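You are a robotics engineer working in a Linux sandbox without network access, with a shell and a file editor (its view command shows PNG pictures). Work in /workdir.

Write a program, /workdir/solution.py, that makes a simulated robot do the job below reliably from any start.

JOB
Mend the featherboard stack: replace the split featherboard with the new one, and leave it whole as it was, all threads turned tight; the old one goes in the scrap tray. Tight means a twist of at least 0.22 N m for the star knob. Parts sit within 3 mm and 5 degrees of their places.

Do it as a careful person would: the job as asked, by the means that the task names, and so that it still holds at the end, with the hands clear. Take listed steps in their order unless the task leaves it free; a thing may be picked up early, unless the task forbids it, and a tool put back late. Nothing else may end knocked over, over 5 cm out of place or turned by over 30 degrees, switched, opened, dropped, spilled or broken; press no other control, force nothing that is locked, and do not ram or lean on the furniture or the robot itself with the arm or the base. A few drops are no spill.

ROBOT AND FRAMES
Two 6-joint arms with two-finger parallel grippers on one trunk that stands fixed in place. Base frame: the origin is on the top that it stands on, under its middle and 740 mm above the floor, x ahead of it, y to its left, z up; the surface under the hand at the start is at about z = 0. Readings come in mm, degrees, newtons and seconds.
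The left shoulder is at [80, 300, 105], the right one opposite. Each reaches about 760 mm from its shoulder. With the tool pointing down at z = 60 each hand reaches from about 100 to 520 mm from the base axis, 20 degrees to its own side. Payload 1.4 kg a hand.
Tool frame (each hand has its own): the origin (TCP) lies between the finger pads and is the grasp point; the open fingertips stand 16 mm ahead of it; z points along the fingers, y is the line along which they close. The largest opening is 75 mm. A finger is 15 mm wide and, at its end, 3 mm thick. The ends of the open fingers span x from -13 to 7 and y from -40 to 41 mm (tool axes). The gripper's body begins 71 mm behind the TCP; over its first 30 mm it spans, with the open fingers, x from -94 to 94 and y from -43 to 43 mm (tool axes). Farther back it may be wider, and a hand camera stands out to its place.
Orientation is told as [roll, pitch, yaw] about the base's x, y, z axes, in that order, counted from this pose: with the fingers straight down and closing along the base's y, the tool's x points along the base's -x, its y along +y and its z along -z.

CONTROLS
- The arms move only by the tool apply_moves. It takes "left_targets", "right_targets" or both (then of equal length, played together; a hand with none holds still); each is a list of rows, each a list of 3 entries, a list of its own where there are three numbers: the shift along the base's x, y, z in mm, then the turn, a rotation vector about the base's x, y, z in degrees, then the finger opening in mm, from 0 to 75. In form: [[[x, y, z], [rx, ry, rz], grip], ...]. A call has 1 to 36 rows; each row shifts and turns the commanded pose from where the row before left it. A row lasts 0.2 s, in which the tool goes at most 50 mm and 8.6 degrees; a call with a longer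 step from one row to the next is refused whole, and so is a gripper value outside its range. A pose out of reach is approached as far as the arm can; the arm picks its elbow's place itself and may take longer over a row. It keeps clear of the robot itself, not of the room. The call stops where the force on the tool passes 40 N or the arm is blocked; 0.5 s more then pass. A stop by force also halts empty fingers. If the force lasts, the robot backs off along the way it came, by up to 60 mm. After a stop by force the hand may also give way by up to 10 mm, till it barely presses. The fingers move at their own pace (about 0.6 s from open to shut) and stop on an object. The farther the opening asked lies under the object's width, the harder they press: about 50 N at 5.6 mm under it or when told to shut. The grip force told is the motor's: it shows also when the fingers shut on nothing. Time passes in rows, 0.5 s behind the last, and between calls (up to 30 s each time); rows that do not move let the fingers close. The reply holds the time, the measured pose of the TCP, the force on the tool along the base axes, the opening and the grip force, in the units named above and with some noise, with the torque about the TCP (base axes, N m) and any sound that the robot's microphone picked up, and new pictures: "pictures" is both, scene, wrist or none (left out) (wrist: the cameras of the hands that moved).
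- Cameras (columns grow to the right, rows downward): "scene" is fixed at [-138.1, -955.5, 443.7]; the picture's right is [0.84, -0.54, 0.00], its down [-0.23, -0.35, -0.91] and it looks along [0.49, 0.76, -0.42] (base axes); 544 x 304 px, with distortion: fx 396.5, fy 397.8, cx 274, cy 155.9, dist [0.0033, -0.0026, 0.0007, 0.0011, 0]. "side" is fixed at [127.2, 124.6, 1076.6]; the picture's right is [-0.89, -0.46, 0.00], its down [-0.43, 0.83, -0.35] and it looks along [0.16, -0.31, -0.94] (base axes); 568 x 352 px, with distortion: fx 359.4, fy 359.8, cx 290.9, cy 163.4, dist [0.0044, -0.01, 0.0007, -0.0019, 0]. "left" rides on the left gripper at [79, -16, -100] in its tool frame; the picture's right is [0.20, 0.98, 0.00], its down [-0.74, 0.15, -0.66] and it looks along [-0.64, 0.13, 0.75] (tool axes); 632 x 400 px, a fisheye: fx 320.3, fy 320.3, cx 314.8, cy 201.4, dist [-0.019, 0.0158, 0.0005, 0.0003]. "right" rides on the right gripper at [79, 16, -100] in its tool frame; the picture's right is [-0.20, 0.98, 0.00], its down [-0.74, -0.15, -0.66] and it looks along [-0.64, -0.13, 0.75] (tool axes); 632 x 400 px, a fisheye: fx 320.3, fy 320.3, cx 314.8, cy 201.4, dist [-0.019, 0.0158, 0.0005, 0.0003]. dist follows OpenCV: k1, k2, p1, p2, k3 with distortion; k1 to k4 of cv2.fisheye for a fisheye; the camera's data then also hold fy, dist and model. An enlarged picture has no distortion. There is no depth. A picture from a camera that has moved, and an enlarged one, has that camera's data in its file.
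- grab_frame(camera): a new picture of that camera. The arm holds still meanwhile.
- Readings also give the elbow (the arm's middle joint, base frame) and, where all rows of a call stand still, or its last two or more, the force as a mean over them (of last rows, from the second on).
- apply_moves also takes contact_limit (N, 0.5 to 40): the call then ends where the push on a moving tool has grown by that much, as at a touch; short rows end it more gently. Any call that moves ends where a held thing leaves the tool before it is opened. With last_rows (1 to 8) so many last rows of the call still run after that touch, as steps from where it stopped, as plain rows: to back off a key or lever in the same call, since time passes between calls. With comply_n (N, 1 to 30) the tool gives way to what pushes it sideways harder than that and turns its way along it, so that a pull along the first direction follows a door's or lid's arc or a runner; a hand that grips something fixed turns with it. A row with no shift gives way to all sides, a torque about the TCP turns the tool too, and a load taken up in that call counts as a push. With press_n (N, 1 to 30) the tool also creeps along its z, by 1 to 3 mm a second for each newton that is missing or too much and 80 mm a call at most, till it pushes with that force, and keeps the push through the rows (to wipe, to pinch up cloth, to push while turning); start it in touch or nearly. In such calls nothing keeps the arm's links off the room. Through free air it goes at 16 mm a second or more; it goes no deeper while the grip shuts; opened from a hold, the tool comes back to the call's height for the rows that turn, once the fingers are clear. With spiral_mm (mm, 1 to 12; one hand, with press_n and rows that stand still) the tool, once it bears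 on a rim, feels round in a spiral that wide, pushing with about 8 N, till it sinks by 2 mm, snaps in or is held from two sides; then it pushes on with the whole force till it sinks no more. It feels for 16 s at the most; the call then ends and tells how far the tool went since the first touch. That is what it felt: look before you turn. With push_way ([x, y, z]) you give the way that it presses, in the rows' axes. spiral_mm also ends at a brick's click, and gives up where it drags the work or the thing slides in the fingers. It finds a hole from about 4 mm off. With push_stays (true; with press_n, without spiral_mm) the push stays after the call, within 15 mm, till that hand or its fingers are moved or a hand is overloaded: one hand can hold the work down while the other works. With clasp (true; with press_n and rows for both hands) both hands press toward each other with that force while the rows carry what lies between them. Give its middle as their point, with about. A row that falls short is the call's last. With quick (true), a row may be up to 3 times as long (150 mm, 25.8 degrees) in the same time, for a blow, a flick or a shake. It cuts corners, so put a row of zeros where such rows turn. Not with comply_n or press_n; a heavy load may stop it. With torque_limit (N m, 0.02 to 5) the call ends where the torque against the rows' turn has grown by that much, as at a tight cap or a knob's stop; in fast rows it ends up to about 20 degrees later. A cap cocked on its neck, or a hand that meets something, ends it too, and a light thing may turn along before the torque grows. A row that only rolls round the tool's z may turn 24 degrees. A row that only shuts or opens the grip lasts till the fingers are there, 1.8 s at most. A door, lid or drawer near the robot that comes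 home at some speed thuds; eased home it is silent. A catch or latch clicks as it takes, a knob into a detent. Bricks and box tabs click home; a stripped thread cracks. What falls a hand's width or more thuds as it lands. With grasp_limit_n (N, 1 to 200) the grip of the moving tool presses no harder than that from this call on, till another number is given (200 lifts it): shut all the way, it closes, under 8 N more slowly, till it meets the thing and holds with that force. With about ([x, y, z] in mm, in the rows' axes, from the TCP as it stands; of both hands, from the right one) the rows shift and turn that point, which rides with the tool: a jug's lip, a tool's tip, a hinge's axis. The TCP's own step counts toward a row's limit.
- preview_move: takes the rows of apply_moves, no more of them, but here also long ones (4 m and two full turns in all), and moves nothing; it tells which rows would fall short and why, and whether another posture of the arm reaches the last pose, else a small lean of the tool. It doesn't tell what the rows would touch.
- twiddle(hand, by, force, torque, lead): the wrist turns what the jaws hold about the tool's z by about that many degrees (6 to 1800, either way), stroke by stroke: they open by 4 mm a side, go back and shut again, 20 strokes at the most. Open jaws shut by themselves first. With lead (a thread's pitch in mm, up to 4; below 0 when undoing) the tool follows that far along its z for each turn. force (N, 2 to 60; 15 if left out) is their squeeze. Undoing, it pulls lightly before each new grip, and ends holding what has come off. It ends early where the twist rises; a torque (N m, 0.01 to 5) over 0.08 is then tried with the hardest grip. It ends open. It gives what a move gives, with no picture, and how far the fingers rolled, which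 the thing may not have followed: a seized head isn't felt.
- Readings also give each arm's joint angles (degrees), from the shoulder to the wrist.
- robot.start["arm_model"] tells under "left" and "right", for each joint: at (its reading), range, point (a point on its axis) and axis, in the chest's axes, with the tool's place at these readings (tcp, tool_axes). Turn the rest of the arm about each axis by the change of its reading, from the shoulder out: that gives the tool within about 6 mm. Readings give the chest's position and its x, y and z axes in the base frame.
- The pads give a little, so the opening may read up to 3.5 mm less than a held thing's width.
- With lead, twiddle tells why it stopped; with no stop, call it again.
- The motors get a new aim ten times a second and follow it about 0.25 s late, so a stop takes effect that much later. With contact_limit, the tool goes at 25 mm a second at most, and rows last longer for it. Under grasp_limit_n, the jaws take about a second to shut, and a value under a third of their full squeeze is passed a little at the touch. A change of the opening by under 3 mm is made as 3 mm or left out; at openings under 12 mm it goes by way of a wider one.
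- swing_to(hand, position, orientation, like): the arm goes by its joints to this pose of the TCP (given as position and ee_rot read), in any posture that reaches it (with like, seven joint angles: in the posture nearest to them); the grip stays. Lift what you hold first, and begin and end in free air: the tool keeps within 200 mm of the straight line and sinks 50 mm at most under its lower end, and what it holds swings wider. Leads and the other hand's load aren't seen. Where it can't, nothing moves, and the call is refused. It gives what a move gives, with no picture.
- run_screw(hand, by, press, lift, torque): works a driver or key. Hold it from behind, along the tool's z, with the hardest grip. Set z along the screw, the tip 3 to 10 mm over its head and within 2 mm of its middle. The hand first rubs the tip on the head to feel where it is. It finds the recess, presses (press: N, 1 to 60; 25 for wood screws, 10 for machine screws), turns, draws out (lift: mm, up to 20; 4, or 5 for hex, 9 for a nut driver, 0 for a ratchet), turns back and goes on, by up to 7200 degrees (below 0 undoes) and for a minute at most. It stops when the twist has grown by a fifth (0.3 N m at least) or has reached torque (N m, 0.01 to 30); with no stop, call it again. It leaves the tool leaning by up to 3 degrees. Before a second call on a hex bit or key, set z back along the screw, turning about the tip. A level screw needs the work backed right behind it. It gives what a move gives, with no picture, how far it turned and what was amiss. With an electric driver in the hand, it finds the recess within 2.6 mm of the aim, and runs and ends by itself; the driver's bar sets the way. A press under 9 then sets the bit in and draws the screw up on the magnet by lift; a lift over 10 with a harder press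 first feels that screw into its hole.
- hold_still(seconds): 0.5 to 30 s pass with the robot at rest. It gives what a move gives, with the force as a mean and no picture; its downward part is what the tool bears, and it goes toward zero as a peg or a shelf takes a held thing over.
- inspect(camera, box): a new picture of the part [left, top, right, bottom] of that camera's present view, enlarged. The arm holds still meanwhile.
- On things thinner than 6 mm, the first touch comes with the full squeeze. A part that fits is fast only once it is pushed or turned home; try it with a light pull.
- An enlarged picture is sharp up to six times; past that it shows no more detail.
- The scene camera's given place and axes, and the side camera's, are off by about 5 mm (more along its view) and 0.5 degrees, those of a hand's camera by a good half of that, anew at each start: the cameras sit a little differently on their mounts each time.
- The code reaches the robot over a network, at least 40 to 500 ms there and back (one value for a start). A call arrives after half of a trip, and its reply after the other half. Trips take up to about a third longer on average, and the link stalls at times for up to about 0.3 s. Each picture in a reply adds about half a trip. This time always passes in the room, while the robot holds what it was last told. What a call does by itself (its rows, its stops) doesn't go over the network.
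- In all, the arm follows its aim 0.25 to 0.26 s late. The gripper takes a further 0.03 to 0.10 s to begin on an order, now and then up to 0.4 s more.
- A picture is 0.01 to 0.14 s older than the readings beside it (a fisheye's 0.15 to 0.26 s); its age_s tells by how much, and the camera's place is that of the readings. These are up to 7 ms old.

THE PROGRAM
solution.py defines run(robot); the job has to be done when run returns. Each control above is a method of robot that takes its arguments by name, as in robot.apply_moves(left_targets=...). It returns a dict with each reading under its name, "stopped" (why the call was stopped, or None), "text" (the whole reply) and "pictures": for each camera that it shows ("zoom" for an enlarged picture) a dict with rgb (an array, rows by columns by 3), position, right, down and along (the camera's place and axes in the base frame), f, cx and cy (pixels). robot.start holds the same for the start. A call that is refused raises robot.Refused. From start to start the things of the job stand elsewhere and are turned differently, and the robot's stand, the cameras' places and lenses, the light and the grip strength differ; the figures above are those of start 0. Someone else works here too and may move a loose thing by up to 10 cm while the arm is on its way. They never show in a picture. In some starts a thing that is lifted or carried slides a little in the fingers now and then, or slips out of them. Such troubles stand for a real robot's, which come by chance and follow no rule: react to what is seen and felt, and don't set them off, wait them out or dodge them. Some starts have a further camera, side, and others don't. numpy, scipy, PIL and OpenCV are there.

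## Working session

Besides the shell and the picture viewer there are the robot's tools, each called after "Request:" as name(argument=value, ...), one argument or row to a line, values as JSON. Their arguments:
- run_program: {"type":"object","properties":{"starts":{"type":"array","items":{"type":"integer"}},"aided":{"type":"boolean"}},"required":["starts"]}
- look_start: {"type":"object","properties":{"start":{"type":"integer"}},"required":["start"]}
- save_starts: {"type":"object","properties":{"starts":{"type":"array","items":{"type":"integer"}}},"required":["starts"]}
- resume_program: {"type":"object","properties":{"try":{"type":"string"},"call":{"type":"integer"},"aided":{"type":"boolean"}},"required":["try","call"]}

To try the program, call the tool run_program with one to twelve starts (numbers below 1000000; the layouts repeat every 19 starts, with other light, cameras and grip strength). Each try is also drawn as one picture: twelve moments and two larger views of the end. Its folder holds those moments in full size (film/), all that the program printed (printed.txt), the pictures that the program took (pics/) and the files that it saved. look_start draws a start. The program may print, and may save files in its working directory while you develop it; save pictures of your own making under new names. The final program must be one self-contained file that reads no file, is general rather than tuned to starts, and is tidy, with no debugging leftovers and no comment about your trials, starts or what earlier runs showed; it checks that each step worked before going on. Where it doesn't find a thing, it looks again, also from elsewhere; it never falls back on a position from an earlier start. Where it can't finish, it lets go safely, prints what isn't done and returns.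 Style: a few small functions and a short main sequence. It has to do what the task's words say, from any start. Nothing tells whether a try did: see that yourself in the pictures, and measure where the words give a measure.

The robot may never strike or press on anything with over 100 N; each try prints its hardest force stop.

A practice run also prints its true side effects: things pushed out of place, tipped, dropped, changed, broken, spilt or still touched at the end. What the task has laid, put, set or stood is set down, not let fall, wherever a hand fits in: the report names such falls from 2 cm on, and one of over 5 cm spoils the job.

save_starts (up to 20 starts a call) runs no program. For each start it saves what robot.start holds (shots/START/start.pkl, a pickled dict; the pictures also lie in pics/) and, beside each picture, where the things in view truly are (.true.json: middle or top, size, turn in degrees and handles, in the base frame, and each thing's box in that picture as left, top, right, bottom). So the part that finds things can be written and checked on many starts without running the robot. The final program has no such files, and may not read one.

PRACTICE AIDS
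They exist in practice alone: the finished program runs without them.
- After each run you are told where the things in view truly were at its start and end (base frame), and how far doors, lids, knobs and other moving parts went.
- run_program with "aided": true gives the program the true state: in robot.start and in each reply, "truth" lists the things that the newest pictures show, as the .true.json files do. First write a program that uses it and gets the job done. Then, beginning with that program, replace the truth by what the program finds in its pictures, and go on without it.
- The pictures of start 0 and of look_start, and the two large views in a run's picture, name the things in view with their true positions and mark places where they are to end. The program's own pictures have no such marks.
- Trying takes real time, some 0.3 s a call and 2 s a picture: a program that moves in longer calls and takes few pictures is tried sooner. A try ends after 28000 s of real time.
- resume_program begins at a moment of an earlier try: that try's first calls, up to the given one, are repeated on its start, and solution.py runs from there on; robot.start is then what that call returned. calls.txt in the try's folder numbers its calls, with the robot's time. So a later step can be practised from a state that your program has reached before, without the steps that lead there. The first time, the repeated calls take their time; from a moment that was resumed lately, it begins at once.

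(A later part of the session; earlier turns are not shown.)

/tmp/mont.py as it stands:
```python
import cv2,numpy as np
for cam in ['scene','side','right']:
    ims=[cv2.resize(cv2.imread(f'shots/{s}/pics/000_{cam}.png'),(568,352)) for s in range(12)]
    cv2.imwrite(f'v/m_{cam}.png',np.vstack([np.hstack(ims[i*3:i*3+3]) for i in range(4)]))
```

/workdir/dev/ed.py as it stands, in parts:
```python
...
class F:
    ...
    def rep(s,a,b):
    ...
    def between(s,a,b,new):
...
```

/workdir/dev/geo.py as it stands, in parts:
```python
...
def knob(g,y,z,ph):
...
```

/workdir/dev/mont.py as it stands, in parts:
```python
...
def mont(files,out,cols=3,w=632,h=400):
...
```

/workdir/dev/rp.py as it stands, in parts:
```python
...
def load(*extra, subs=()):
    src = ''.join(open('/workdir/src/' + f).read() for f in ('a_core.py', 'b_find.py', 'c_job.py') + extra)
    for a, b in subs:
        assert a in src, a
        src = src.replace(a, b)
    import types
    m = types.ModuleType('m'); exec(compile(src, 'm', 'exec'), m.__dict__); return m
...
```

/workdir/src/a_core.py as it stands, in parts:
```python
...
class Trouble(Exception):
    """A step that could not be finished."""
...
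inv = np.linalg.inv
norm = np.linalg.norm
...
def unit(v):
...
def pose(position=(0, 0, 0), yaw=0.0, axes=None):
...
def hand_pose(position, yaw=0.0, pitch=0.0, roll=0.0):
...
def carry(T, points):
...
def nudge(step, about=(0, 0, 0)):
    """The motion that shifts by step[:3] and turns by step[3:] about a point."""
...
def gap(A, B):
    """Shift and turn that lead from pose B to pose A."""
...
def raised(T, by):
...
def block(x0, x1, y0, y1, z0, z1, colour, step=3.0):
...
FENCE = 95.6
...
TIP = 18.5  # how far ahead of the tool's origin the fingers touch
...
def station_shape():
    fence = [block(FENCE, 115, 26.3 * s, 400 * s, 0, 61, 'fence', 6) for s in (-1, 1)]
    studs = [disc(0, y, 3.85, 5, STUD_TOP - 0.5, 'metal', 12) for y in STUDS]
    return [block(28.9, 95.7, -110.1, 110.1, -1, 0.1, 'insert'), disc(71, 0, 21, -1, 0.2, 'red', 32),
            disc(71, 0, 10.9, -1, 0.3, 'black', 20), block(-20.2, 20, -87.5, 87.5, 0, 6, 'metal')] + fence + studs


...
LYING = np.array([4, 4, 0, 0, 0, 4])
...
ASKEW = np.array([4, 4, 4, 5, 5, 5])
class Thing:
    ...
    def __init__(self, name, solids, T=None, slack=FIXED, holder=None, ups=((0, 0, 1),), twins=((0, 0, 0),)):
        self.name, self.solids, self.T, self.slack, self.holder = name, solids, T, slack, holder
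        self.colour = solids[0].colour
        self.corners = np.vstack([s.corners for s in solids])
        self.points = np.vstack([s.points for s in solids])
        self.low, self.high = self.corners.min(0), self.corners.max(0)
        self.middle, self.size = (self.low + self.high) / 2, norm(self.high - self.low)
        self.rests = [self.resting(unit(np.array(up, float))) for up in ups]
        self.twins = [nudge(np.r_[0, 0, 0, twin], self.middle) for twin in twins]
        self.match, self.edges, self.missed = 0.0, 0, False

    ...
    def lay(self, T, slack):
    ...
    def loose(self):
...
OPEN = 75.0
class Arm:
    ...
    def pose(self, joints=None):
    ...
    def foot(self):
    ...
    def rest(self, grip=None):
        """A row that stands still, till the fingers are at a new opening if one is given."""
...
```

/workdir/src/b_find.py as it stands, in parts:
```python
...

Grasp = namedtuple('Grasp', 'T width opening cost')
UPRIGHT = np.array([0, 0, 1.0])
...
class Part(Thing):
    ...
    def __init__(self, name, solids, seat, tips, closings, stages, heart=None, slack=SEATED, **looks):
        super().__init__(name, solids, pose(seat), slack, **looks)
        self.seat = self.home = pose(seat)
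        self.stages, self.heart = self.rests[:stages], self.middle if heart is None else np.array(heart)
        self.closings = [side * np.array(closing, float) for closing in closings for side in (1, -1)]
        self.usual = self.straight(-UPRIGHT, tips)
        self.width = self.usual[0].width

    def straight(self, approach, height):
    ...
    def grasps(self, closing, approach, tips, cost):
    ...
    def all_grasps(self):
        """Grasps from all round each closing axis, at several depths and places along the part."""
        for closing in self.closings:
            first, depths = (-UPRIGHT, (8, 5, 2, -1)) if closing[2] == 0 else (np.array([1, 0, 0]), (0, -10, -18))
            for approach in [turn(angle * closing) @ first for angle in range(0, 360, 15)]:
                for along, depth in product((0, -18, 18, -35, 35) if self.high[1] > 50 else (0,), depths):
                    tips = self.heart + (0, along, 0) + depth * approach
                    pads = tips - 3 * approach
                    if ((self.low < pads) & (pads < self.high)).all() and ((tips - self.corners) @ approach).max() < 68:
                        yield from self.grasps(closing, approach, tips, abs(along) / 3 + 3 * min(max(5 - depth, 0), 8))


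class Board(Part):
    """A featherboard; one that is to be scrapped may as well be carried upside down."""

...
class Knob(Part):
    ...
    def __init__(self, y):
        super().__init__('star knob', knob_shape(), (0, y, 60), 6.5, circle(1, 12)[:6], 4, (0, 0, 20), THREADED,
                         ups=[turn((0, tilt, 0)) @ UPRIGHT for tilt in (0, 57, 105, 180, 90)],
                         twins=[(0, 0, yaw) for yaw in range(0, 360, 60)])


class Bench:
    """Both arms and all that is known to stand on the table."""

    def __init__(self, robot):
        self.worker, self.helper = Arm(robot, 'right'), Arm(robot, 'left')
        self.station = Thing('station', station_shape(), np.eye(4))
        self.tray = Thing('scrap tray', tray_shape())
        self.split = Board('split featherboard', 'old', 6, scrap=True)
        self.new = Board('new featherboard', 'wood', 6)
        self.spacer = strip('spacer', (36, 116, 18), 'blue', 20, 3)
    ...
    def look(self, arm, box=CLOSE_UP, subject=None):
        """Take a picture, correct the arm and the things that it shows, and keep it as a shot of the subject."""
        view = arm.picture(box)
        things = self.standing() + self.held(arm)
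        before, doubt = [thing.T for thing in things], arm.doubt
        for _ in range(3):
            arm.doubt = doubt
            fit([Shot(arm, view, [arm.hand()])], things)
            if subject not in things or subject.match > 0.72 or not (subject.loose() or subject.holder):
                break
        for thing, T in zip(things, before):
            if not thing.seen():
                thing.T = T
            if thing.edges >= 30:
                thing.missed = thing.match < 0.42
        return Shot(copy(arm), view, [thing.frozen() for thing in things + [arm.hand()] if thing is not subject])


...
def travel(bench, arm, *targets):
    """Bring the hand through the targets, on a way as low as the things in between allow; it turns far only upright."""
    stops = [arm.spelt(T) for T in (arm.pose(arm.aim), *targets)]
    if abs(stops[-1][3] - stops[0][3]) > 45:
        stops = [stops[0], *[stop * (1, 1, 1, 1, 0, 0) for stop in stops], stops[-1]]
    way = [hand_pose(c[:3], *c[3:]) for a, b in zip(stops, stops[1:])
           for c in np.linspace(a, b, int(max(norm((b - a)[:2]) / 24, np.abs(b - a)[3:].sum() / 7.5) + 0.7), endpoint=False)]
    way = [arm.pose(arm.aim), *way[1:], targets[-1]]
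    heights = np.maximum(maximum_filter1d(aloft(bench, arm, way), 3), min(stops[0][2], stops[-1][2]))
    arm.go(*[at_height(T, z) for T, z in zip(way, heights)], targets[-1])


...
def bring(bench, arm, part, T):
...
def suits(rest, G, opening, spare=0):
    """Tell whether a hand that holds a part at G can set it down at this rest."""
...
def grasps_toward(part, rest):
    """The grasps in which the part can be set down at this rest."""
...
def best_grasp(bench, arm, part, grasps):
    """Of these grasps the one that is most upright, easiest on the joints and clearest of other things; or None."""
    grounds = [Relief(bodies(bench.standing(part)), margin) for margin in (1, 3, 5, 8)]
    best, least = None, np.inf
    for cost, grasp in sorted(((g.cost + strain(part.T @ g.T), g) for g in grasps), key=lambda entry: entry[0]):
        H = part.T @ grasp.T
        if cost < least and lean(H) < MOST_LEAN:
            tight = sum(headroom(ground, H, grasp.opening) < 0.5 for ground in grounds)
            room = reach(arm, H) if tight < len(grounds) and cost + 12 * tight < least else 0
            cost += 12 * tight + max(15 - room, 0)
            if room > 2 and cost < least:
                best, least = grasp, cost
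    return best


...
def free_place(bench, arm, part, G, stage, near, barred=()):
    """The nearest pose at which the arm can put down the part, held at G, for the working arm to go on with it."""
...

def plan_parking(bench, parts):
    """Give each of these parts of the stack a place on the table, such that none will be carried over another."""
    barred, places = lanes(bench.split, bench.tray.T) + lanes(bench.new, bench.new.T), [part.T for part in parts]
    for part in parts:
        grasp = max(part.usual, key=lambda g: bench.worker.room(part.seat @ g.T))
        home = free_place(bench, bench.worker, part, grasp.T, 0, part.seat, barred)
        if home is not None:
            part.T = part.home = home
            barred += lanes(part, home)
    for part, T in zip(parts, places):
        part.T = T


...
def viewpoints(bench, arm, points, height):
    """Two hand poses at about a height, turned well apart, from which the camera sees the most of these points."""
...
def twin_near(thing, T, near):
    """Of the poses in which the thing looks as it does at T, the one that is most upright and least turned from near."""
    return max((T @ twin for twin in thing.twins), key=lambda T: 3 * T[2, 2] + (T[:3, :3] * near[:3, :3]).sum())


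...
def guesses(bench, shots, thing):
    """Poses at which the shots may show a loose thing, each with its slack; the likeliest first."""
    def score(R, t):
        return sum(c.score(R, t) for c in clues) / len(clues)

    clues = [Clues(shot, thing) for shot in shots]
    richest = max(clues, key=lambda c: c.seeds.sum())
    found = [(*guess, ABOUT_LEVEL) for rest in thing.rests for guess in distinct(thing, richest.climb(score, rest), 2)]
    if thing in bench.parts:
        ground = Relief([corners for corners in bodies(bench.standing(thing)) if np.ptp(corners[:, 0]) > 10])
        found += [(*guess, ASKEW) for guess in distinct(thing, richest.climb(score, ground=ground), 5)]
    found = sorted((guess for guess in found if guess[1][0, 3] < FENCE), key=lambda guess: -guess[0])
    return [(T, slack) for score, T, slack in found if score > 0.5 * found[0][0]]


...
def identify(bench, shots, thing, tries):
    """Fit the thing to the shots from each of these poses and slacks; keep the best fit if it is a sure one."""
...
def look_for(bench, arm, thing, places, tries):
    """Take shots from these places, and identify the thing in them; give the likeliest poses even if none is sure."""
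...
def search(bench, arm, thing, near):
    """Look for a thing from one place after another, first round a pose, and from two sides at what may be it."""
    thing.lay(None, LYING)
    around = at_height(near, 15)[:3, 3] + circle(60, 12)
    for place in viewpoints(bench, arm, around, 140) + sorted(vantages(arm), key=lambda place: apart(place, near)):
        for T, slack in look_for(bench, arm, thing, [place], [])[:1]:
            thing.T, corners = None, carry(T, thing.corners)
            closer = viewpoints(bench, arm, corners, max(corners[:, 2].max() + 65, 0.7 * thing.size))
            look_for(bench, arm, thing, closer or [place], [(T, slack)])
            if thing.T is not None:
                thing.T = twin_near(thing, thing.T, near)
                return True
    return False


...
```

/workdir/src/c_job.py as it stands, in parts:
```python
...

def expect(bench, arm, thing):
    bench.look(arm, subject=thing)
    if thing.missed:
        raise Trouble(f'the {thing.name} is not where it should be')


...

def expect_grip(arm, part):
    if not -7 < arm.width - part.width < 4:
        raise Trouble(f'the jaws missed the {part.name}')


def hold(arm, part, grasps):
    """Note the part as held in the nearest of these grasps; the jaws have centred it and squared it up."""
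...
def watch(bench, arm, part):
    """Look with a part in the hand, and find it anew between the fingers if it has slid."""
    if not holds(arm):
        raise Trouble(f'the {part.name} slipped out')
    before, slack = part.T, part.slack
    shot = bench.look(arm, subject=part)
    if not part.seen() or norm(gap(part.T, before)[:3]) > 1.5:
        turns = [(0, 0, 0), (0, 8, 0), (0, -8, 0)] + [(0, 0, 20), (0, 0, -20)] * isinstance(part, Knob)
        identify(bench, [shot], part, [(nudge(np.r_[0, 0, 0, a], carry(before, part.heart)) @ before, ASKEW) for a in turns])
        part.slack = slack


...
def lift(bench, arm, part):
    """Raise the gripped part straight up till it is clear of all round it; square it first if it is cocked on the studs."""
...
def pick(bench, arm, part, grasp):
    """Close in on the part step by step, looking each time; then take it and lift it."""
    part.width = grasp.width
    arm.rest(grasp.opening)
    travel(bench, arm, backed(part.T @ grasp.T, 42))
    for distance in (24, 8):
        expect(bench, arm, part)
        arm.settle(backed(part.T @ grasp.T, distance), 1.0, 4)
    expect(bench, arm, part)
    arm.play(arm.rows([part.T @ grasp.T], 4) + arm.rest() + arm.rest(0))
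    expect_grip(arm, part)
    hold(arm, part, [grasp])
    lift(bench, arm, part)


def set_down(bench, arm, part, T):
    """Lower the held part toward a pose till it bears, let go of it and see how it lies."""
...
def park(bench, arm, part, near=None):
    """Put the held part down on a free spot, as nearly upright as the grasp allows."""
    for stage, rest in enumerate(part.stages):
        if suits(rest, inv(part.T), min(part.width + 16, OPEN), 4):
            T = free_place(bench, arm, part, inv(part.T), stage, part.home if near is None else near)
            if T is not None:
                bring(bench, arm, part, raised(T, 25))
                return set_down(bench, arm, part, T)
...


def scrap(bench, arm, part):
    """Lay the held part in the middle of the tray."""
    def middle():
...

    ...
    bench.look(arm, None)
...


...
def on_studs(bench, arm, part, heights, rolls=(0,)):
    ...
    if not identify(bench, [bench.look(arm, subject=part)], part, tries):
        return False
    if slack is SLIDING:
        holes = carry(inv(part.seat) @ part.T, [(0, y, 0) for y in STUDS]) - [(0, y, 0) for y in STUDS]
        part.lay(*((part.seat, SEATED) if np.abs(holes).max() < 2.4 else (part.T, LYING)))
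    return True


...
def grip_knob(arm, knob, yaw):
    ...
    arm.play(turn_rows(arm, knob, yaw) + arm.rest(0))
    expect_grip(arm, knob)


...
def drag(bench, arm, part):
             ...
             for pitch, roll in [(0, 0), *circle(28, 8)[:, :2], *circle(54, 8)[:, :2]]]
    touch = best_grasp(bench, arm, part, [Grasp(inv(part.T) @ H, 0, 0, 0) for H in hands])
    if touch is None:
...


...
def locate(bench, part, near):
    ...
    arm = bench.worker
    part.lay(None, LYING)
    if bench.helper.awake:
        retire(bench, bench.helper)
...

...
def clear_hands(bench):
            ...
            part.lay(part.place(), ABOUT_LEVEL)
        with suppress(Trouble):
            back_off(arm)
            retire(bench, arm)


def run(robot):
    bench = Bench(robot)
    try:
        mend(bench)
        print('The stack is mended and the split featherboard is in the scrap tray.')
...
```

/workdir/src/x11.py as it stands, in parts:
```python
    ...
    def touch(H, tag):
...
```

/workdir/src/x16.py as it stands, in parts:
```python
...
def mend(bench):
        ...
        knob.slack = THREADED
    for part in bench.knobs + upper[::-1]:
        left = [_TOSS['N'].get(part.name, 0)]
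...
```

View /workdir/v/a.png

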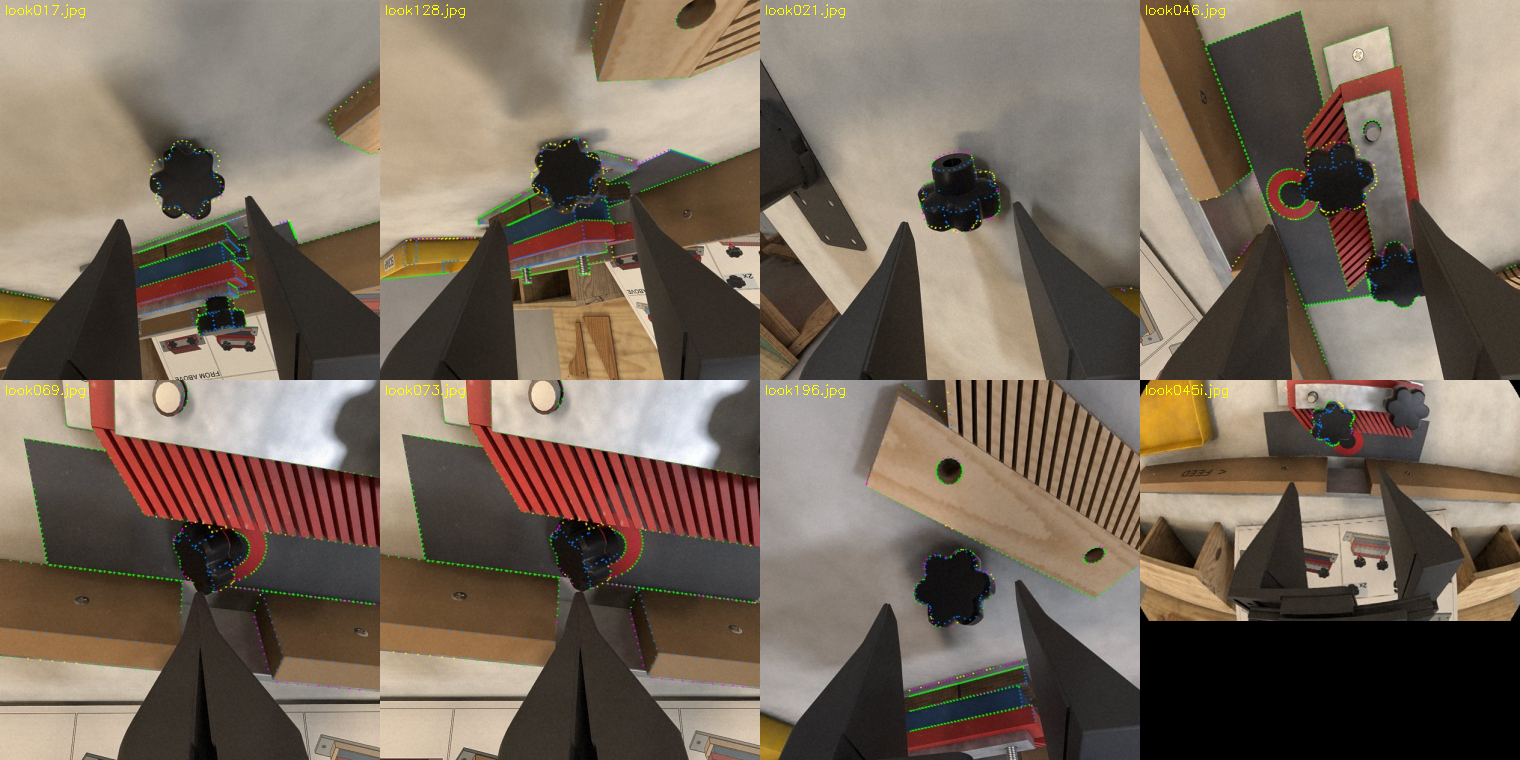

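```bash
cd /workdir && python3 - <<'E'
import sys; sys.path.insert(0,'dev')
from ed import F
with F('b_find.py') as f:
    f.rep("Grasp = namedtuple('Grasp', 'T width opening cost')","Grasp = namedtuple('Grasp', 'T width opening cost give', defaults=[0, 7])  # give: how much narrower the grip may turn out")
    f.rep("""                        yield from self.grasps(closing, approach, tips, abs(along) / 3 + 3 * min(max(5 - depth, 0), 8))
""","""                        yield from self.grasps(closing, approach, tips, abs(along) / 3 + 3 * min(max(5 - depth, 0), 8))

    def pinches(self):
        return []
""")
    f.rep("""                         twins=[(0, 0, yaw) for yaw in range(0, 360, 60)])
""","""                         twins=[(0, 0, yaw) for yaw in range(0, 360, 60)])
        self.least_match = 0.25  # it is black, and may lie in a dark corner

    def pinches(self):
        \"\"\"Grasps across the knob as it lies, whatever faces they meet.\"\"\"
        corners = carry(self.T, self.corners)
        for yaw, pitch, depth in product(range(0, 360, 15), range(-48, 33, 8), (5, 0)):
            H = hand_pose(carry(self.T, self.heart) - depth * UPRIGHT, yaw, pitch)
            span = carry(inv(H), corners)[:, 1]
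            G = inv(self.T) @ H @ pose((0, (span.min() + span.max()) / 2, -TIP))
            yield Grasp(G, round(np.ptp(span)), round(np.ptp(span)) + 12, 5 - depth, 24)
""")
    f.rep("thing.missed = thing.match < 0.42","thing.missed = thing.match < thing.least_match")
    f.between("    way = [hand_pose(c[:3], *c[3:]) for a, b in zip(stops","    heights = np.maximum(","""    way = np.vstack([np.linspace(a, b, int(max(norm((b - a)[:2]) / 24, np.abs(b - a)[3:].sum() / 7.5) + 0.7), endpoint=False)
                     for a, b in zip(stops, stops[1:])])
    out, berth = way[:, :2] - arm.foot(), min(180, *[norm(stop[:2] - arm.foot()) for stop in stops])
    way[:, :2] += unit(out) * np.maximum(berth - norm(out, axis=1, keepdims=True), 0)
    way = [arm.pose(arm.aim), *[hand_pose(c[:3], *c[3:]) for c in way[1:]], targets[-1]]
""")
    f.rep("on a way as low as the things in between allow; it turns far only upright.","round the arm's foot and as low as things allow; it turns far only upright.")
    f.rep('''    """Of the poses in which the thing looks as it does at T, the one that is most upright and least turned from near."""
    return max((T @ twin for twin in thing.twins), key=lambda T: 3 * T[2, 2] + (T[:3, :3] * near[:3, :3]).sum())''',
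'''    """Of the poses in which the thing looks as it does at T, the one that is nearest to a rest and least turned from near."""
    return max((T @ twin for twin in thing.twins),
               key=lambda T: 30 * max(rest[2, :3] @ T[2, :3] for rest in thing.rests) + (T[:3, :3] * near[:3, :3]).sum())''')
    f.between("        for T, slack in look_for(bench, arm, thing, [place], [])[:1]:","    return False\n\n\ndef find","""        with suppress(Trouble):
            for T, slack in look_for(bench, arm, thing, [place], [])[:1]:
                thing.T, corners = None, carry(T, thing.corners)
                closer = viewpoints(bench, arm, corners, max(corners[:, 2].max() + 65, 0.7 * thing.size))
                look_for(bench, arm, thing, closer or [place], [(T, slack)])
        if thing.T is not None:
            thing.T = twin_near(thing, thing.T, near)
            return True
""")
    f.rep('''def plan_parking(''','''def parking(bench, arm, part, G, near):
    """A free pose for the part, held at G, as nearly upright as that grasp allows; or None."""
    places = (free_place(bench, arm, part, G, stage, near) for stage, rest in enumerate(part.stages)
              if suits(rest, G, min(part.width + 16, OPEN), 4))
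    return next((T for T in places if T is not None), None)


def plan_parking(''')
with F('a_core.py') as f:
    f.rep("self.match, self.edges, self.missed = 0.0, 0, False","self.match, self.edges, self.missed, self.least_match = 0.0, 0, False, 0.42")
with F('c_job.py') as f:
    f.rep('''def expect(bench, arm, thing):
    bench.look(arm, subject=thing)
    if thing.missed:
        raise Trouble(f'the {thing.name} is not where it should be')
''','''def jogged(part, T):
    """Poses near T to which the part may have turned, each with its slack."""
    turns = [(0, 0, 0), (0, 8, 0), (0, -8, 0)] + [(0, 0, 20), (0, 0, -20)] * isinstance(part, Knob)
    return [(T @ nudge(np.r_[0, 0, 0, angles], part.heart), ASKEW) for angles in turns]


def expect(bench, arm, part):
    shot = bench.look(arm, subject=part)
    if part.missed and not (part.loose() and identify(bench, [shot], part, jogged(part, part.T))):
        raise Trouble(f'the {part.name} is not where it should be')
''')
    f.rep('''def expect_grip(arm, part):
    if not -7 < arm.width - part.width < 4:''','''def expect_grip(arm, part, grasp):
    if not -grasp.give < arm.width - grasp.width < 4:''')
    f.rep('''        turns = [(0, 0, 0), (0, 8, 0), (0, -8, 0)] + [(0, 0, 20), (0, 0, -20)] * isinstance(part, Knob)
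        identify(bench, [shot], part, [(nudge(np.r_[0, 0, 0, a], carry(before, part.heart)) @ before, ASKEW) for a in turns])
''','''        identify(bench, [shot], part, jogged(part, before))
''')
    f.rep("    expect_grip(arm, part)\n","    expect_grip(arm, part, grasp)\n")
    f.rep("    expect_grip(arm, knob)\n","    expect_grip(arm, knob, knob.usual[0])\n")
    f.between('''    """Put the held part down on a free spot''',"def scrap(",'''    """Put the held part down on a free spot."""
    T = parking(bench, arm, part, inv(part.T), part.home if near is None else near)
    if T is None:
        raise Trouble(f'there is no room on the table for the {part.name}')
    bring(bench, arm, part, raised(T, 25))
    set_down(bench, arm, part, T)


''')
    f.rep('''    for stage, rest in enumerate(part.stages):
        grasp = best_grasp(bench, arm, part, grasps_toward(part, rest))
        if grasp and free_place(bench, arm, part, grasp.T, stage, near) is not None:''','''    for grasps in [grasps_toward(part, rest) for rest in part.stages] + [part.pinches()]:
        grasp = best_grasp(bench, arm, part, grasps)
        if grasp and parking(bench, arm, part, grasp.T, near) is not None:''')
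    f.rep("Grasp(inv(part.T) @ H, 0, 0, 0)","Grasp(inv(part.T) @ H, 0, 0)")
E
cat dev/ed.py; grep -n "def travel" -A16 src/b_find.py
```

```text
"""tiny editing helpers"""
class F:
    def __init__(s,n): s.p='/workdir/src/'+n; s.t=open(s.p).read()
    def __enter__(s): return s
    def __exit__(s,e,*a):
        if e is None: open(s.p,'w').write(s.t)
    def rep(s,a,b):
        assert s.t.count(a)==1,(s.t.count(a),a); s.t=s.t.replace(a,b)
    def between(s,a,b,new):
        i=s.t.index(a); j=s.t.index(b,i); s.t=s.t[:i]+new+s.t[j:]
173:def travel(bench, arm, *targets):
174-    """Bring the hand through the targets, round the arm's foot and as low as things allow; it turns far only upright."""
175-    stops = [arm.spelt(T) for T in (arm.pose(arm.aim), *targets)]
176-    if abs(stops[-1][3] - stops[0][3]) > 45:
177-        stops = [stops[0], *[stop * (1, 1, 1, 1, 0, 0) for stop in stops], stops[-1]]
178-    way = np.vstack([np.linspace(a, b, int(max(norm((b - a)[:2]) / 24, np.abs(b - a)[3:].sum() / 7.5) + 0.7), endpoint=False)
179-                     for a, b in zip(stops, stops[1:])])
180-    out, berth = way[:, :2] - arm.foot(), min(180, *[norm(stop[:2] - arm.foot()) for stop in stops])
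181-    way[:, :2] += unit(out) * np.maximum(berth - norm(out, axis=1, keepdims=True), 0)
182-    way = [arm.pose(arm.aim), *[hand_pose(c[:3], *c[3:]) for c in way[1:]], targets[-1]]
183-    heights = np.maximum(maximum_filter1d(aloft(bench, arm, way), 3), min(stops[0][2], stops[-1][2]))
184-    arm.go(*[at_height(T, z) for T, z in zip(way, heights)], targets[-1])
185-
186-
187-def route(part, A, B):
188-    """The poses by which a part goes from A to B; a long one leaves and enters the stack on the side away from the fence."""
189-    if isinstance(part, Knob) or (apart(A, part.seat) < 20) == (apart(B, part.seat) < 20):
```

```bash
cd /workdir && python3 - <<'E'
import sys; sys.path.insert(0,'dev')
from ed import F
with F('x16.py') as f:
    f.rep("    part.lay(None, LYING)\n","")
E
cat > mt.sh <<'E'
#!/bin/bash
# torture build: mt.sh 'python dict update'
cd /workdir; ./mk.sh a_core.py b_find.py c_job.py z_dbg.py x16.py
sed -i '0,/    for _ in range(12):/s//    for _ in range(40):/' solution.py
echo "_TOSS.update($1)" >> solution.py; python3 -m py_compile solution.py
E
chmod +x mt.sh; sed -i "s/    for part in bench.knobs + upper\[::-1\]:/    for part in (bench.knobs + upper[::-1] + [bench.split])[:_TOSS.get('PARTS', 5)]:/" src/x16.py
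./mt.sh "N={'star knob': 5}, X=(35, 75), Y=(-90, 90), PARTS=1, SEED=1"
```

```text
(no output)
```

Request:
run_program(
  starts=[5,10,14,12],
  aided=true,
)

```text
start 5: the program ran to its end; ended at 981 s after 430 calls; force stops 0; side effects: none; picture: runs/036_start5/film.png
truly, at the start (base frame, mm): new featherboard middle [254.0, -32.0, 7.0], turned -57.0 degrees; spacer block middle [350.0, -250.0, 29.0], turned -90.0 degrees; red featherboard middle [359.0, -250.0, 45.0], turned -90.0 degrees; clamp bar middle [350.0, -250.0, 56.0], turned -90.0 degrees; star knob middle [350.0, -210.0, 73.0], turned -90.0 degrees; star knob middle [350.0, -290.0, 73.0], turned -90.0 degrees; split featherboard middle [359.0, -250.0, 13.0], turned -90.0 degrees; scrap tray top [345.0, -540.0, 4.0], turned -90.0 degrees; scrap tray middle [345.0, -540.0, 16.0], turned -90.0 degrees; leaflet middle [685.0, -232.0, 133.0], turned -86.0 degrees
truly, at the end (base frame, mm): new featherboard middle [254.0, -32.0, 7.0], turned -57.0 degrees; spacer block middle [350.0, -250.0, 29.0], turned -90.0 degrees; red featherboard middle [359.0, -250.0, 45.0], turned -90.0 degrees; clamp bar middle [350.0, -250.0, 56.0], turned -90.0 degrees; star knob middle [350.0, -210.0, 73.0], turned -90.0 degrees; star knob middle [431.0, -245.0, 13.0], turned 32.0 degrees; split featherboard middle [359.0, -250.0, 13.0], turned -90.0 degrees; scrap tray top [345.0, -540.0, 4.0], turned -90.0 degrees; leaflet middle [685.0, -232.0, 133.0], turned -86.0 degrees; scrap tray middle [345.0, -540.0, 16.0], turned -90.0 degrees
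ABORTED

start 10: the program ran to its end; ended at 912 s after 466 calls; force stops 0; side effects: none; picture: runs/036_start10/film.png
truly, at the start (base frame, mm): new featherboard middle [211.0, -80.0, 7.0], turned -166.0 degrees; spacer block middle [350.0, -200.0, 29.0], turned -90.0 degrees; red featherboard middle [359.0, -200.0, 45.0], turned -90.0 degrees; clamp bar middle [350.0, -200.0, 56.0], turned -90.0 degrees; star knob middle [350.0, -160.0, 73.0], turned -90.0 degrees; star knob middle [350.0, -240.0, 73.0], turned -90.0 degrees; split featherboard middle [359.0, -200.0, 13.0], turned -90.0 degrees; scrap tray top [345.0, -490.0, 4.0], turned -90.0 degrees; scrap tray middle [345.0, -490.0, 16.0], turned -90.0 degrees; leaflet middle [663.0, -190.0, 133.0], turned -81.0 degrees
truly, at the end (base frame, mm): new featherboard middle [211.0, -80.0, 7.0], turned -166.0 degrees; spacer block middle [350.0, -200.0, 29.0], turned -90.0 degrees; red featherboard middle [359.0, -200.0, 45.0], turned -90.0 degrees; clamp bar middle [350.0, -200.0, 56.0], turned -90.0 degrees; star knob middle [350.0, -160.0, 73.0], turned -90.0 degrees; star knob middle [392.0, -330.0, 13.0], turned 60.0 degrees; split featherboard middle [359.0, -200.0, 13.0], turned -90.0 degrees; scrap tray top [345.0, -490.0, 4.0], turned -90.0 degrees; scrap tray middle [345.0, -490.0, 16.0], turned -90.0 degrees; leaflet middle [663.0, -190.0, 133.0], turned -81.0 degrees
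The stack is mended and the split featherboard is in the scrap tray.

start 14: the program ran to its end; ended at 582 s after 281 calls; force stops 1, the hardest at 40 N; side effects: none; picture: runs/036_start14/film.png
truly, at the start (base frame, mm): new featherboard middle [261.0, -29.0, 7.0], turned 80.0 degrees; spacer block middle [350.0, -250.0, 29.0], turned -90.0 degrees; red featherboard middle [359.0, -250.0, 45.0], turned -90.0 degrees; clamp bar middle [350.0, -250.0, 56.0], turned -90.0 degrees; star knob middle [350.0, -210.0, 73.0], turned -90.0 degrees; star knob middle [350.0, -290.0, 73.0], turned -90.0 degrees; split featherboard middle [359.0, -250.0, 13.0], turned -90.0 degrees; scrap tray top [345.0, -540.0, 4.0], turned -90.0 degrees; scrap tray middle [345.0, -540.0, 16.0], turned -90.0 degrees; leaflet middle [677.0, -248.0, 133.0], turned -97.0 degrees
truly, at the end (base frame, mm): new featherboard middle [261.0, -29.0, 7.0], turned 80.0 degrees; spacer block middle [350.0, -250.0, 29.0], turned -90.0 degrees; red featherboard middle [359.0, -250.0, 45.0], turned -90.0 degrees; clamp bar middle [350.0, -250.0, 56.0], turned -90.0 degrees; star knob middle [350.0, -210.0, 73.0], turned -90.0 degrees; star knob middle [430.0, -237.0, 19.0], turned -65.0 degrees; split featherboard middle [359.0, -250.0, 13.0], turned -90.0 degrees; scrap tray top [345.0, -540.0, 4.0], turned -90.0 degrees; leaflet middle [677.0, -248.0, 133.0], turned -97.0 degrees; scrap tray middle [345.0, -540.0, 16.0], turned -90.0 degrees
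ABORTED

start 12: the program ran to its end; ended at 922 s after 463 calls; force stops 0; side effects: none; picture: runs/036_start12/film.png
truly, at the start (base frame, mm): new featherboard middle [261.0, -4.0, 7.0], turned -178.0 degrees; spacer block middle [350.0, -300.0, 29.0], turned -90.0 degrees; red featherboard middle [359.0, -300.0, 45.0], turned -90.0 degrees; clamp bar middle [350.0, -300.0, 56.0], turned -90.0 degrees; star knob middle [350.0, -260.0, 73.0], turned -90.0 degrees; star knob middle [350.0, -340.0, 73.0], turned -90.0 degrees; split featherboard middle [359.0, -300.0, 13.0], turned -90.0 degrees; scrap tray top [345.0, -590.0, 4.0], turned -90.0 degrees; leaflet middle [686.0, -339.0, 133.0], turned -89.0 degrees; scrap tray middle [345.0, -590.0, 16.0], turned -90.0 degrees
truly, at the end (base frame, mm): new featherboard middle [261.0, -4.0, 7.0], turned -178.0 degrees; spacer block middle [350.0, -300.0, 29.0], turned -90.0 degrees; red featherboard middle [359.0, -300.0, 45.0], turned -90.0 degrees; clamp bar middle [350.0, -300.0, 56.0], turned -90.0 degrees; star knob middle [350.0, -260.0, 73.0], turned -90.0 degrees; star knob middle [390.0, -431.0, 13.0], turned 30.0 degrees; split featherboard middle [359.0, -300.0, 13.0], turned -90.0 degrees; scrap tray top [345.0, -590.0, 4.0], turned -90.0 degrees; scrap tray middle [345.0, -590.0, 16.0], turned -90.0 degrees; leaflet middle [686.0, -339.0, 133.0], turned -89.0 degrees
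The stack is mended and the split featherboard is in the scrap tray.
```

```bash
cd /workdir; python3 dev/ep.py 036_start{5,10,14,12} | cut -c1-600; grep -h STOPPED runs/036_start14/dbg.txt | cut -c1-250
```

```text
== 036_start5

TOSSED knob (48 19 91 10 -1 -107) c93 | (71 -49 15) t57/57 e0 REGR PICK (11 -130 14) t0/0 e1 PICK TAKEN c144
TOSSED knob (70 -51 81 -11 -15 78) c146 | (58 -1 18) t89/90 e1 REGR PICK (-61 -48 15) t55/55 e1 REGR PICK (-70 -52 14) t0/0 e1 PICK TAKEN c232
TOSSED knob (50 61 99 32 -19 36) c234 | (56 24 14) t58/58 e1 REGR PICK ! the jaws missed the star knob (56 24 20) t82/90 e1 REGR PICK (-79 16 15) t57/57 e1 REGR PICK (-79 2 14) t0/0 e1 PICK TAKEN c352
TOSSED knob (60 34 102 -26 -25 75) c354 | (81 5 14) t180/180 e1 REGR PICK ! something is in the way of th (81 5 14) t180/180 e1 REGR PICK ! something is in the way of th (81 5 14) t180/180 e0 REGR PICK ! something is in the way of th (81 5 14) t180/180 e1 REGR PICK ! something is in the way of th (81 5 14) t180/180 e1 REGR PICK ! something is in the way of th (81 5 14) t180/180 e1 REGR PICK ! something is in the way of th ABORTED 
== 036_start10

TOSSED knob (73 13 77 2 4 -86) c93 | (69 47 14) t180/180 e1 REGR DRAG (22 128 14) t180/180 e1 REGR PICK (-51 149 15) t57/57 e2 (-51 150 14) t57/57 e2 REGR PICK (-52 173 14) t0/0 e1 PICK TAKEN c187
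TOSSED knob (63 -78 71 18 33 -129) c189 | (-60 -104 18) t90/90 e1 REGR PICK (-56 -101 14) t0/0 e1 PICK TAKEN c240
TOSSED knob (46 -19 87 50 -4 -14) c242 | (63 6 15) t57/57 e1 REGR PICK ! the jaws missed the star knob (60 10 18) t90/90 e1 REGR PICK (-78 20 15) t57/57 e1 REGR PICK (-80 31 14) t0/0 e1 PICK TAKEN c339
TOSSED knob (74 91 82 18 0 -38) c341 | (80 180 22) t107/112 e2 HAND REGR PICK REGR PICK (-39 210 14) t0/0 e2 PICK TAKEN c421
TOSSED knob (63 73 70 -21 33 89) c423 | (76 56 17) t21/13 e2 REGR DRAG (10 122 14) t0/0 e1 PICK TAKEN c459
== 036_start14

TOSSED knob (57 22 65 -6 0 -96) c93 | (67 35 15) t57/57 e1 REGR PICK ! the jaws missed the star knob (73 39 18) t90/90 e1 REGR PICK (41 156 15) t58/57 e1 REGR PICK (40 169 14) t0/0 e1 PICK TAKEN c191
TOSSED knob (72 13 73 5 -0 -17) c193 | (80 13 18) t92/90 e1 REGR PICK ! something is in the way of th (80 13 18) t92/90 e1 REGR PICK ! something is in the way of th (80 13 17) t93/90 e2 REGR PICK ! something is in the way of th (80 13 18) t90/90 e1 REGR PICK ! something is in the way of th (80 13 18) t93/90 e1 REGR PICK ! something is in the way of th (80 13 18) t90/90 e1 REGR PICK ! the right arm stopped short:  ABORTED 
== 036_start12

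TOSSED knob (55 -62 87 34 24 -160) c93 | (61 -167 16) t58/57 e1 REGR PICK (-31 -131 14) t0/0 e1 PICK TAKEN c142
TOSSED knob (67 7 74 18 -2 -148) c144 | (72 -84 14) t180/180 e1 REGR PICK (44 -142 14) t180/180 e1 REGR PICK (-50 -158 15) t57/57 e0 (-50 -158 15) t57/57 e1 REGR PICK (-41 -146 14) t0/0 e1 PICK TAKEN c246
TOSSED knob (55 59 109 41 27 -161) c248 | (75 -48 14) t58/57 e1 REGR PICK (30 -135 14) t0/0 e1 PICK TAKEN c293
TOSSED knob (62 16 110 -36 -18 0) c295 | (61 54 14) t180/180 e1 REGR DRAG (16 136 14) t180/180 e1 REGR PICK (-32 121 15) t57/58 e1 (-32 121 15) t58/58 e1 REGR PICK (-50 118 14) t0/0 e1 PICK TAKEN c378
TOSSED knob (44 47 108 43 -0 -149) c380 | (76 36 15) t58/57 e0 REGR PICK ! the jaws missed the star knob (70 48 15) t57/57 e1 REGR DRAG (66 56 14) t0/0 e1 REGR PICK (20 130 14) t0/0 e1 PICK TAKEN c456
  call 281 apply_moves STOPPED: stopped in row 5 (right hand): the force on the tool passed its limit at 40 N (the readings are from after the stop); the commanded pose is now the measured one
```

```bash
cd /workdir && grep -B3 "^! pick: something" runs/036_start5/dbg.txt | grep look | tail -2 | cut -c1-120;  grep -B3 "^! pick: something" runs/036_start14/dbg.txt | grep look | head -2 | cut -c1-120; python3 - <<'E'
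import sys; sys.path.insert(0,'dev')
import cv2,glob
from mont import mont
a=sorted(glob.glob('runs/036_start14/look*[0-9].jpg'))[-4:]
s=cv2.imread('start0/pics/000_side.png'); sc=cv2.imread('start0/pics/000_scene.png')
mont(a+[s,sc],'v/a.png',3,520,380)
E
```

```text
  look 132 c415 r (80.5 2.0 64.4 61.3 0.2 0.4) moved (0.1 -1.8 -0.7) [st 0.77/232] [red 0.85/52] [bar 1.00/26 (-1.0 0.0 
  look 136 c428 r (81.0 2.0 65.6 61.2 0.3 0.3) moved (-0.3 -2.1 -0.4) [st 0.73/233] [red 0.87/52] [bar 1.00/26 (-1.0 0.0
  look 54 c210 r (85.8 15.1 75.9 59.8 0.2 0.2) moved (-0.3 -0.6 -0.6) [st 0.78/246] [red 0.85/48] [bar 0.96/23 (-1.4 -0.
  look 58 c222 r (86.3 13.3 76.3 59.7 0.3 0.1) moved (0.1 -1.9 -0.7) [st 0.73/248] [red 0.85/48] [bar 1.00/23] [knob 0.8
```

View /workdir/v/a.png

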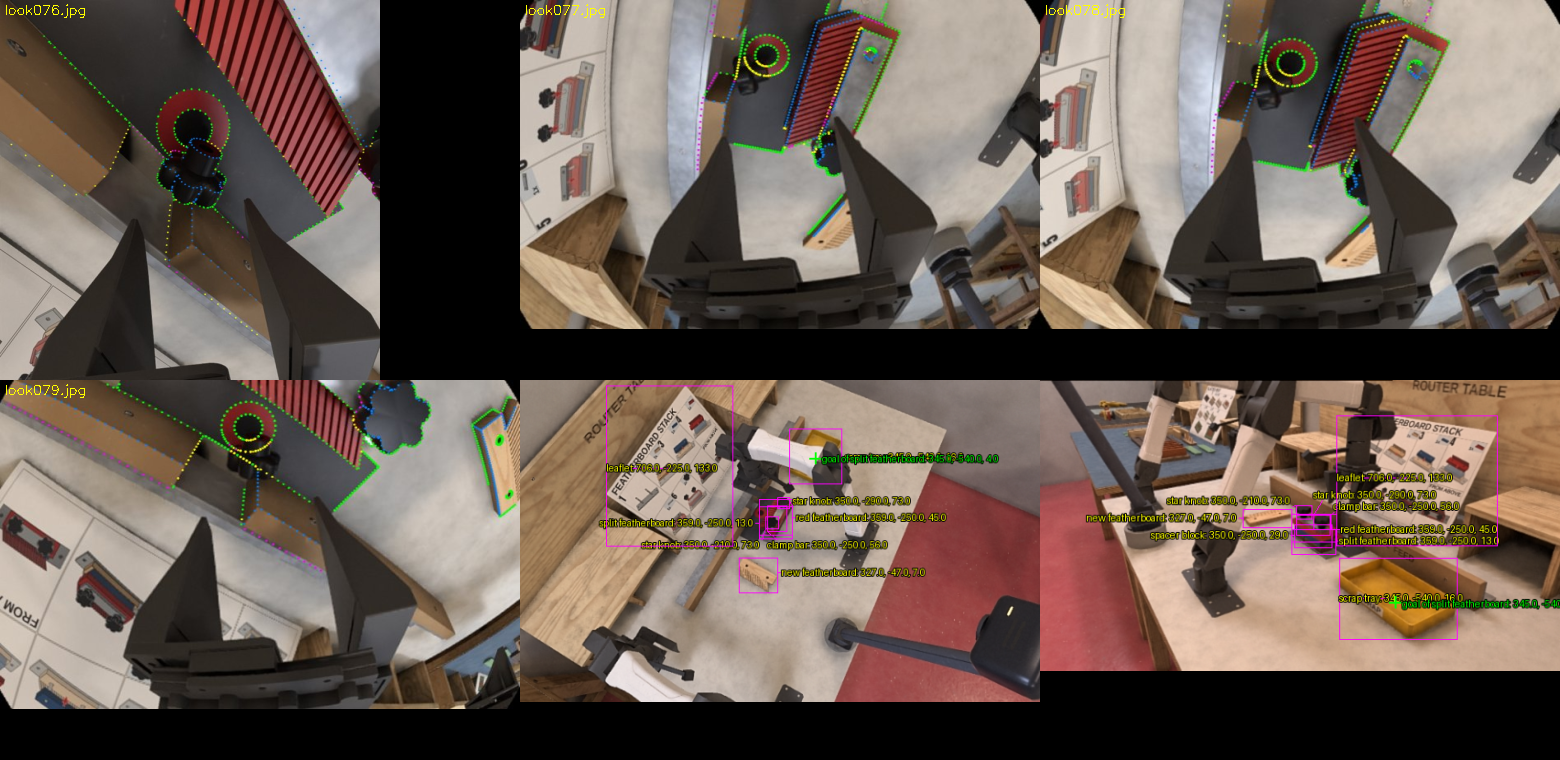

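```bash
cd /workdir && python3 - <<'E'
import sys; sys.path.insert(0,'dev')
from ed import F
with F('a_core.py') as f:
    f.rep("""for s in (-1, 1)]
    studs =""","""for s in (-1, 1)]
    fence.append(block(114, 122, -26.3, 26.3, 0, 61, 'metal', 100))
    studs =""")
with F('b_find.py') as f:
    f.rep("if guess[1][0, 3] < FENCE)","if guess[1][0, 3] < FENCE + 15)")
    f.rep("        self.width = self.usual[0].width\n","        self.width, self.failed = self.usual[0].width, []  # failed: hand poses at which it was not got hold of\n")
    f.rep("""        H = part.T @ grasp.T
        if cost < least""","""        H = part.T @ grasp.T
        cost += 25 * sum(np.abs(gap(H, other)).max() < 15 for other in part.failed)
        if cost < least""")
with F('c_job.py') as f:
    f.rep("""    part.width = grasp.width
    arm.rest(grasp.opening)""","""    part.width = grasp.width
    part.failed.append(part.T @ grasp.T)
    arm.rest(grasp.opening)""")
    f.rep("""    hold(arm, part, [grasp])
    lift(bench, arm, part)
""","""    hold(arm, part, [grasp])
    lift(bench, arm, part)
    part.failed.clear()
""")
    f.rep("""    arm.rest(0)
    travel(bench, arm, raised(part.T @ touch.T, 25))""","""    part.failed.append(part.T @ touch.T)
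    arm.rest(0)
    travel(bench, arm, raised(part.T @ touch.T, 25))""")
E
./mk.sh a_core.py b_find.py c_job.py z_dbg.py y_drop.py; echo "_DROP.update(P=0.7, MAX=2, SEED=3)" >> solution.py
```

```text
(no output)
```

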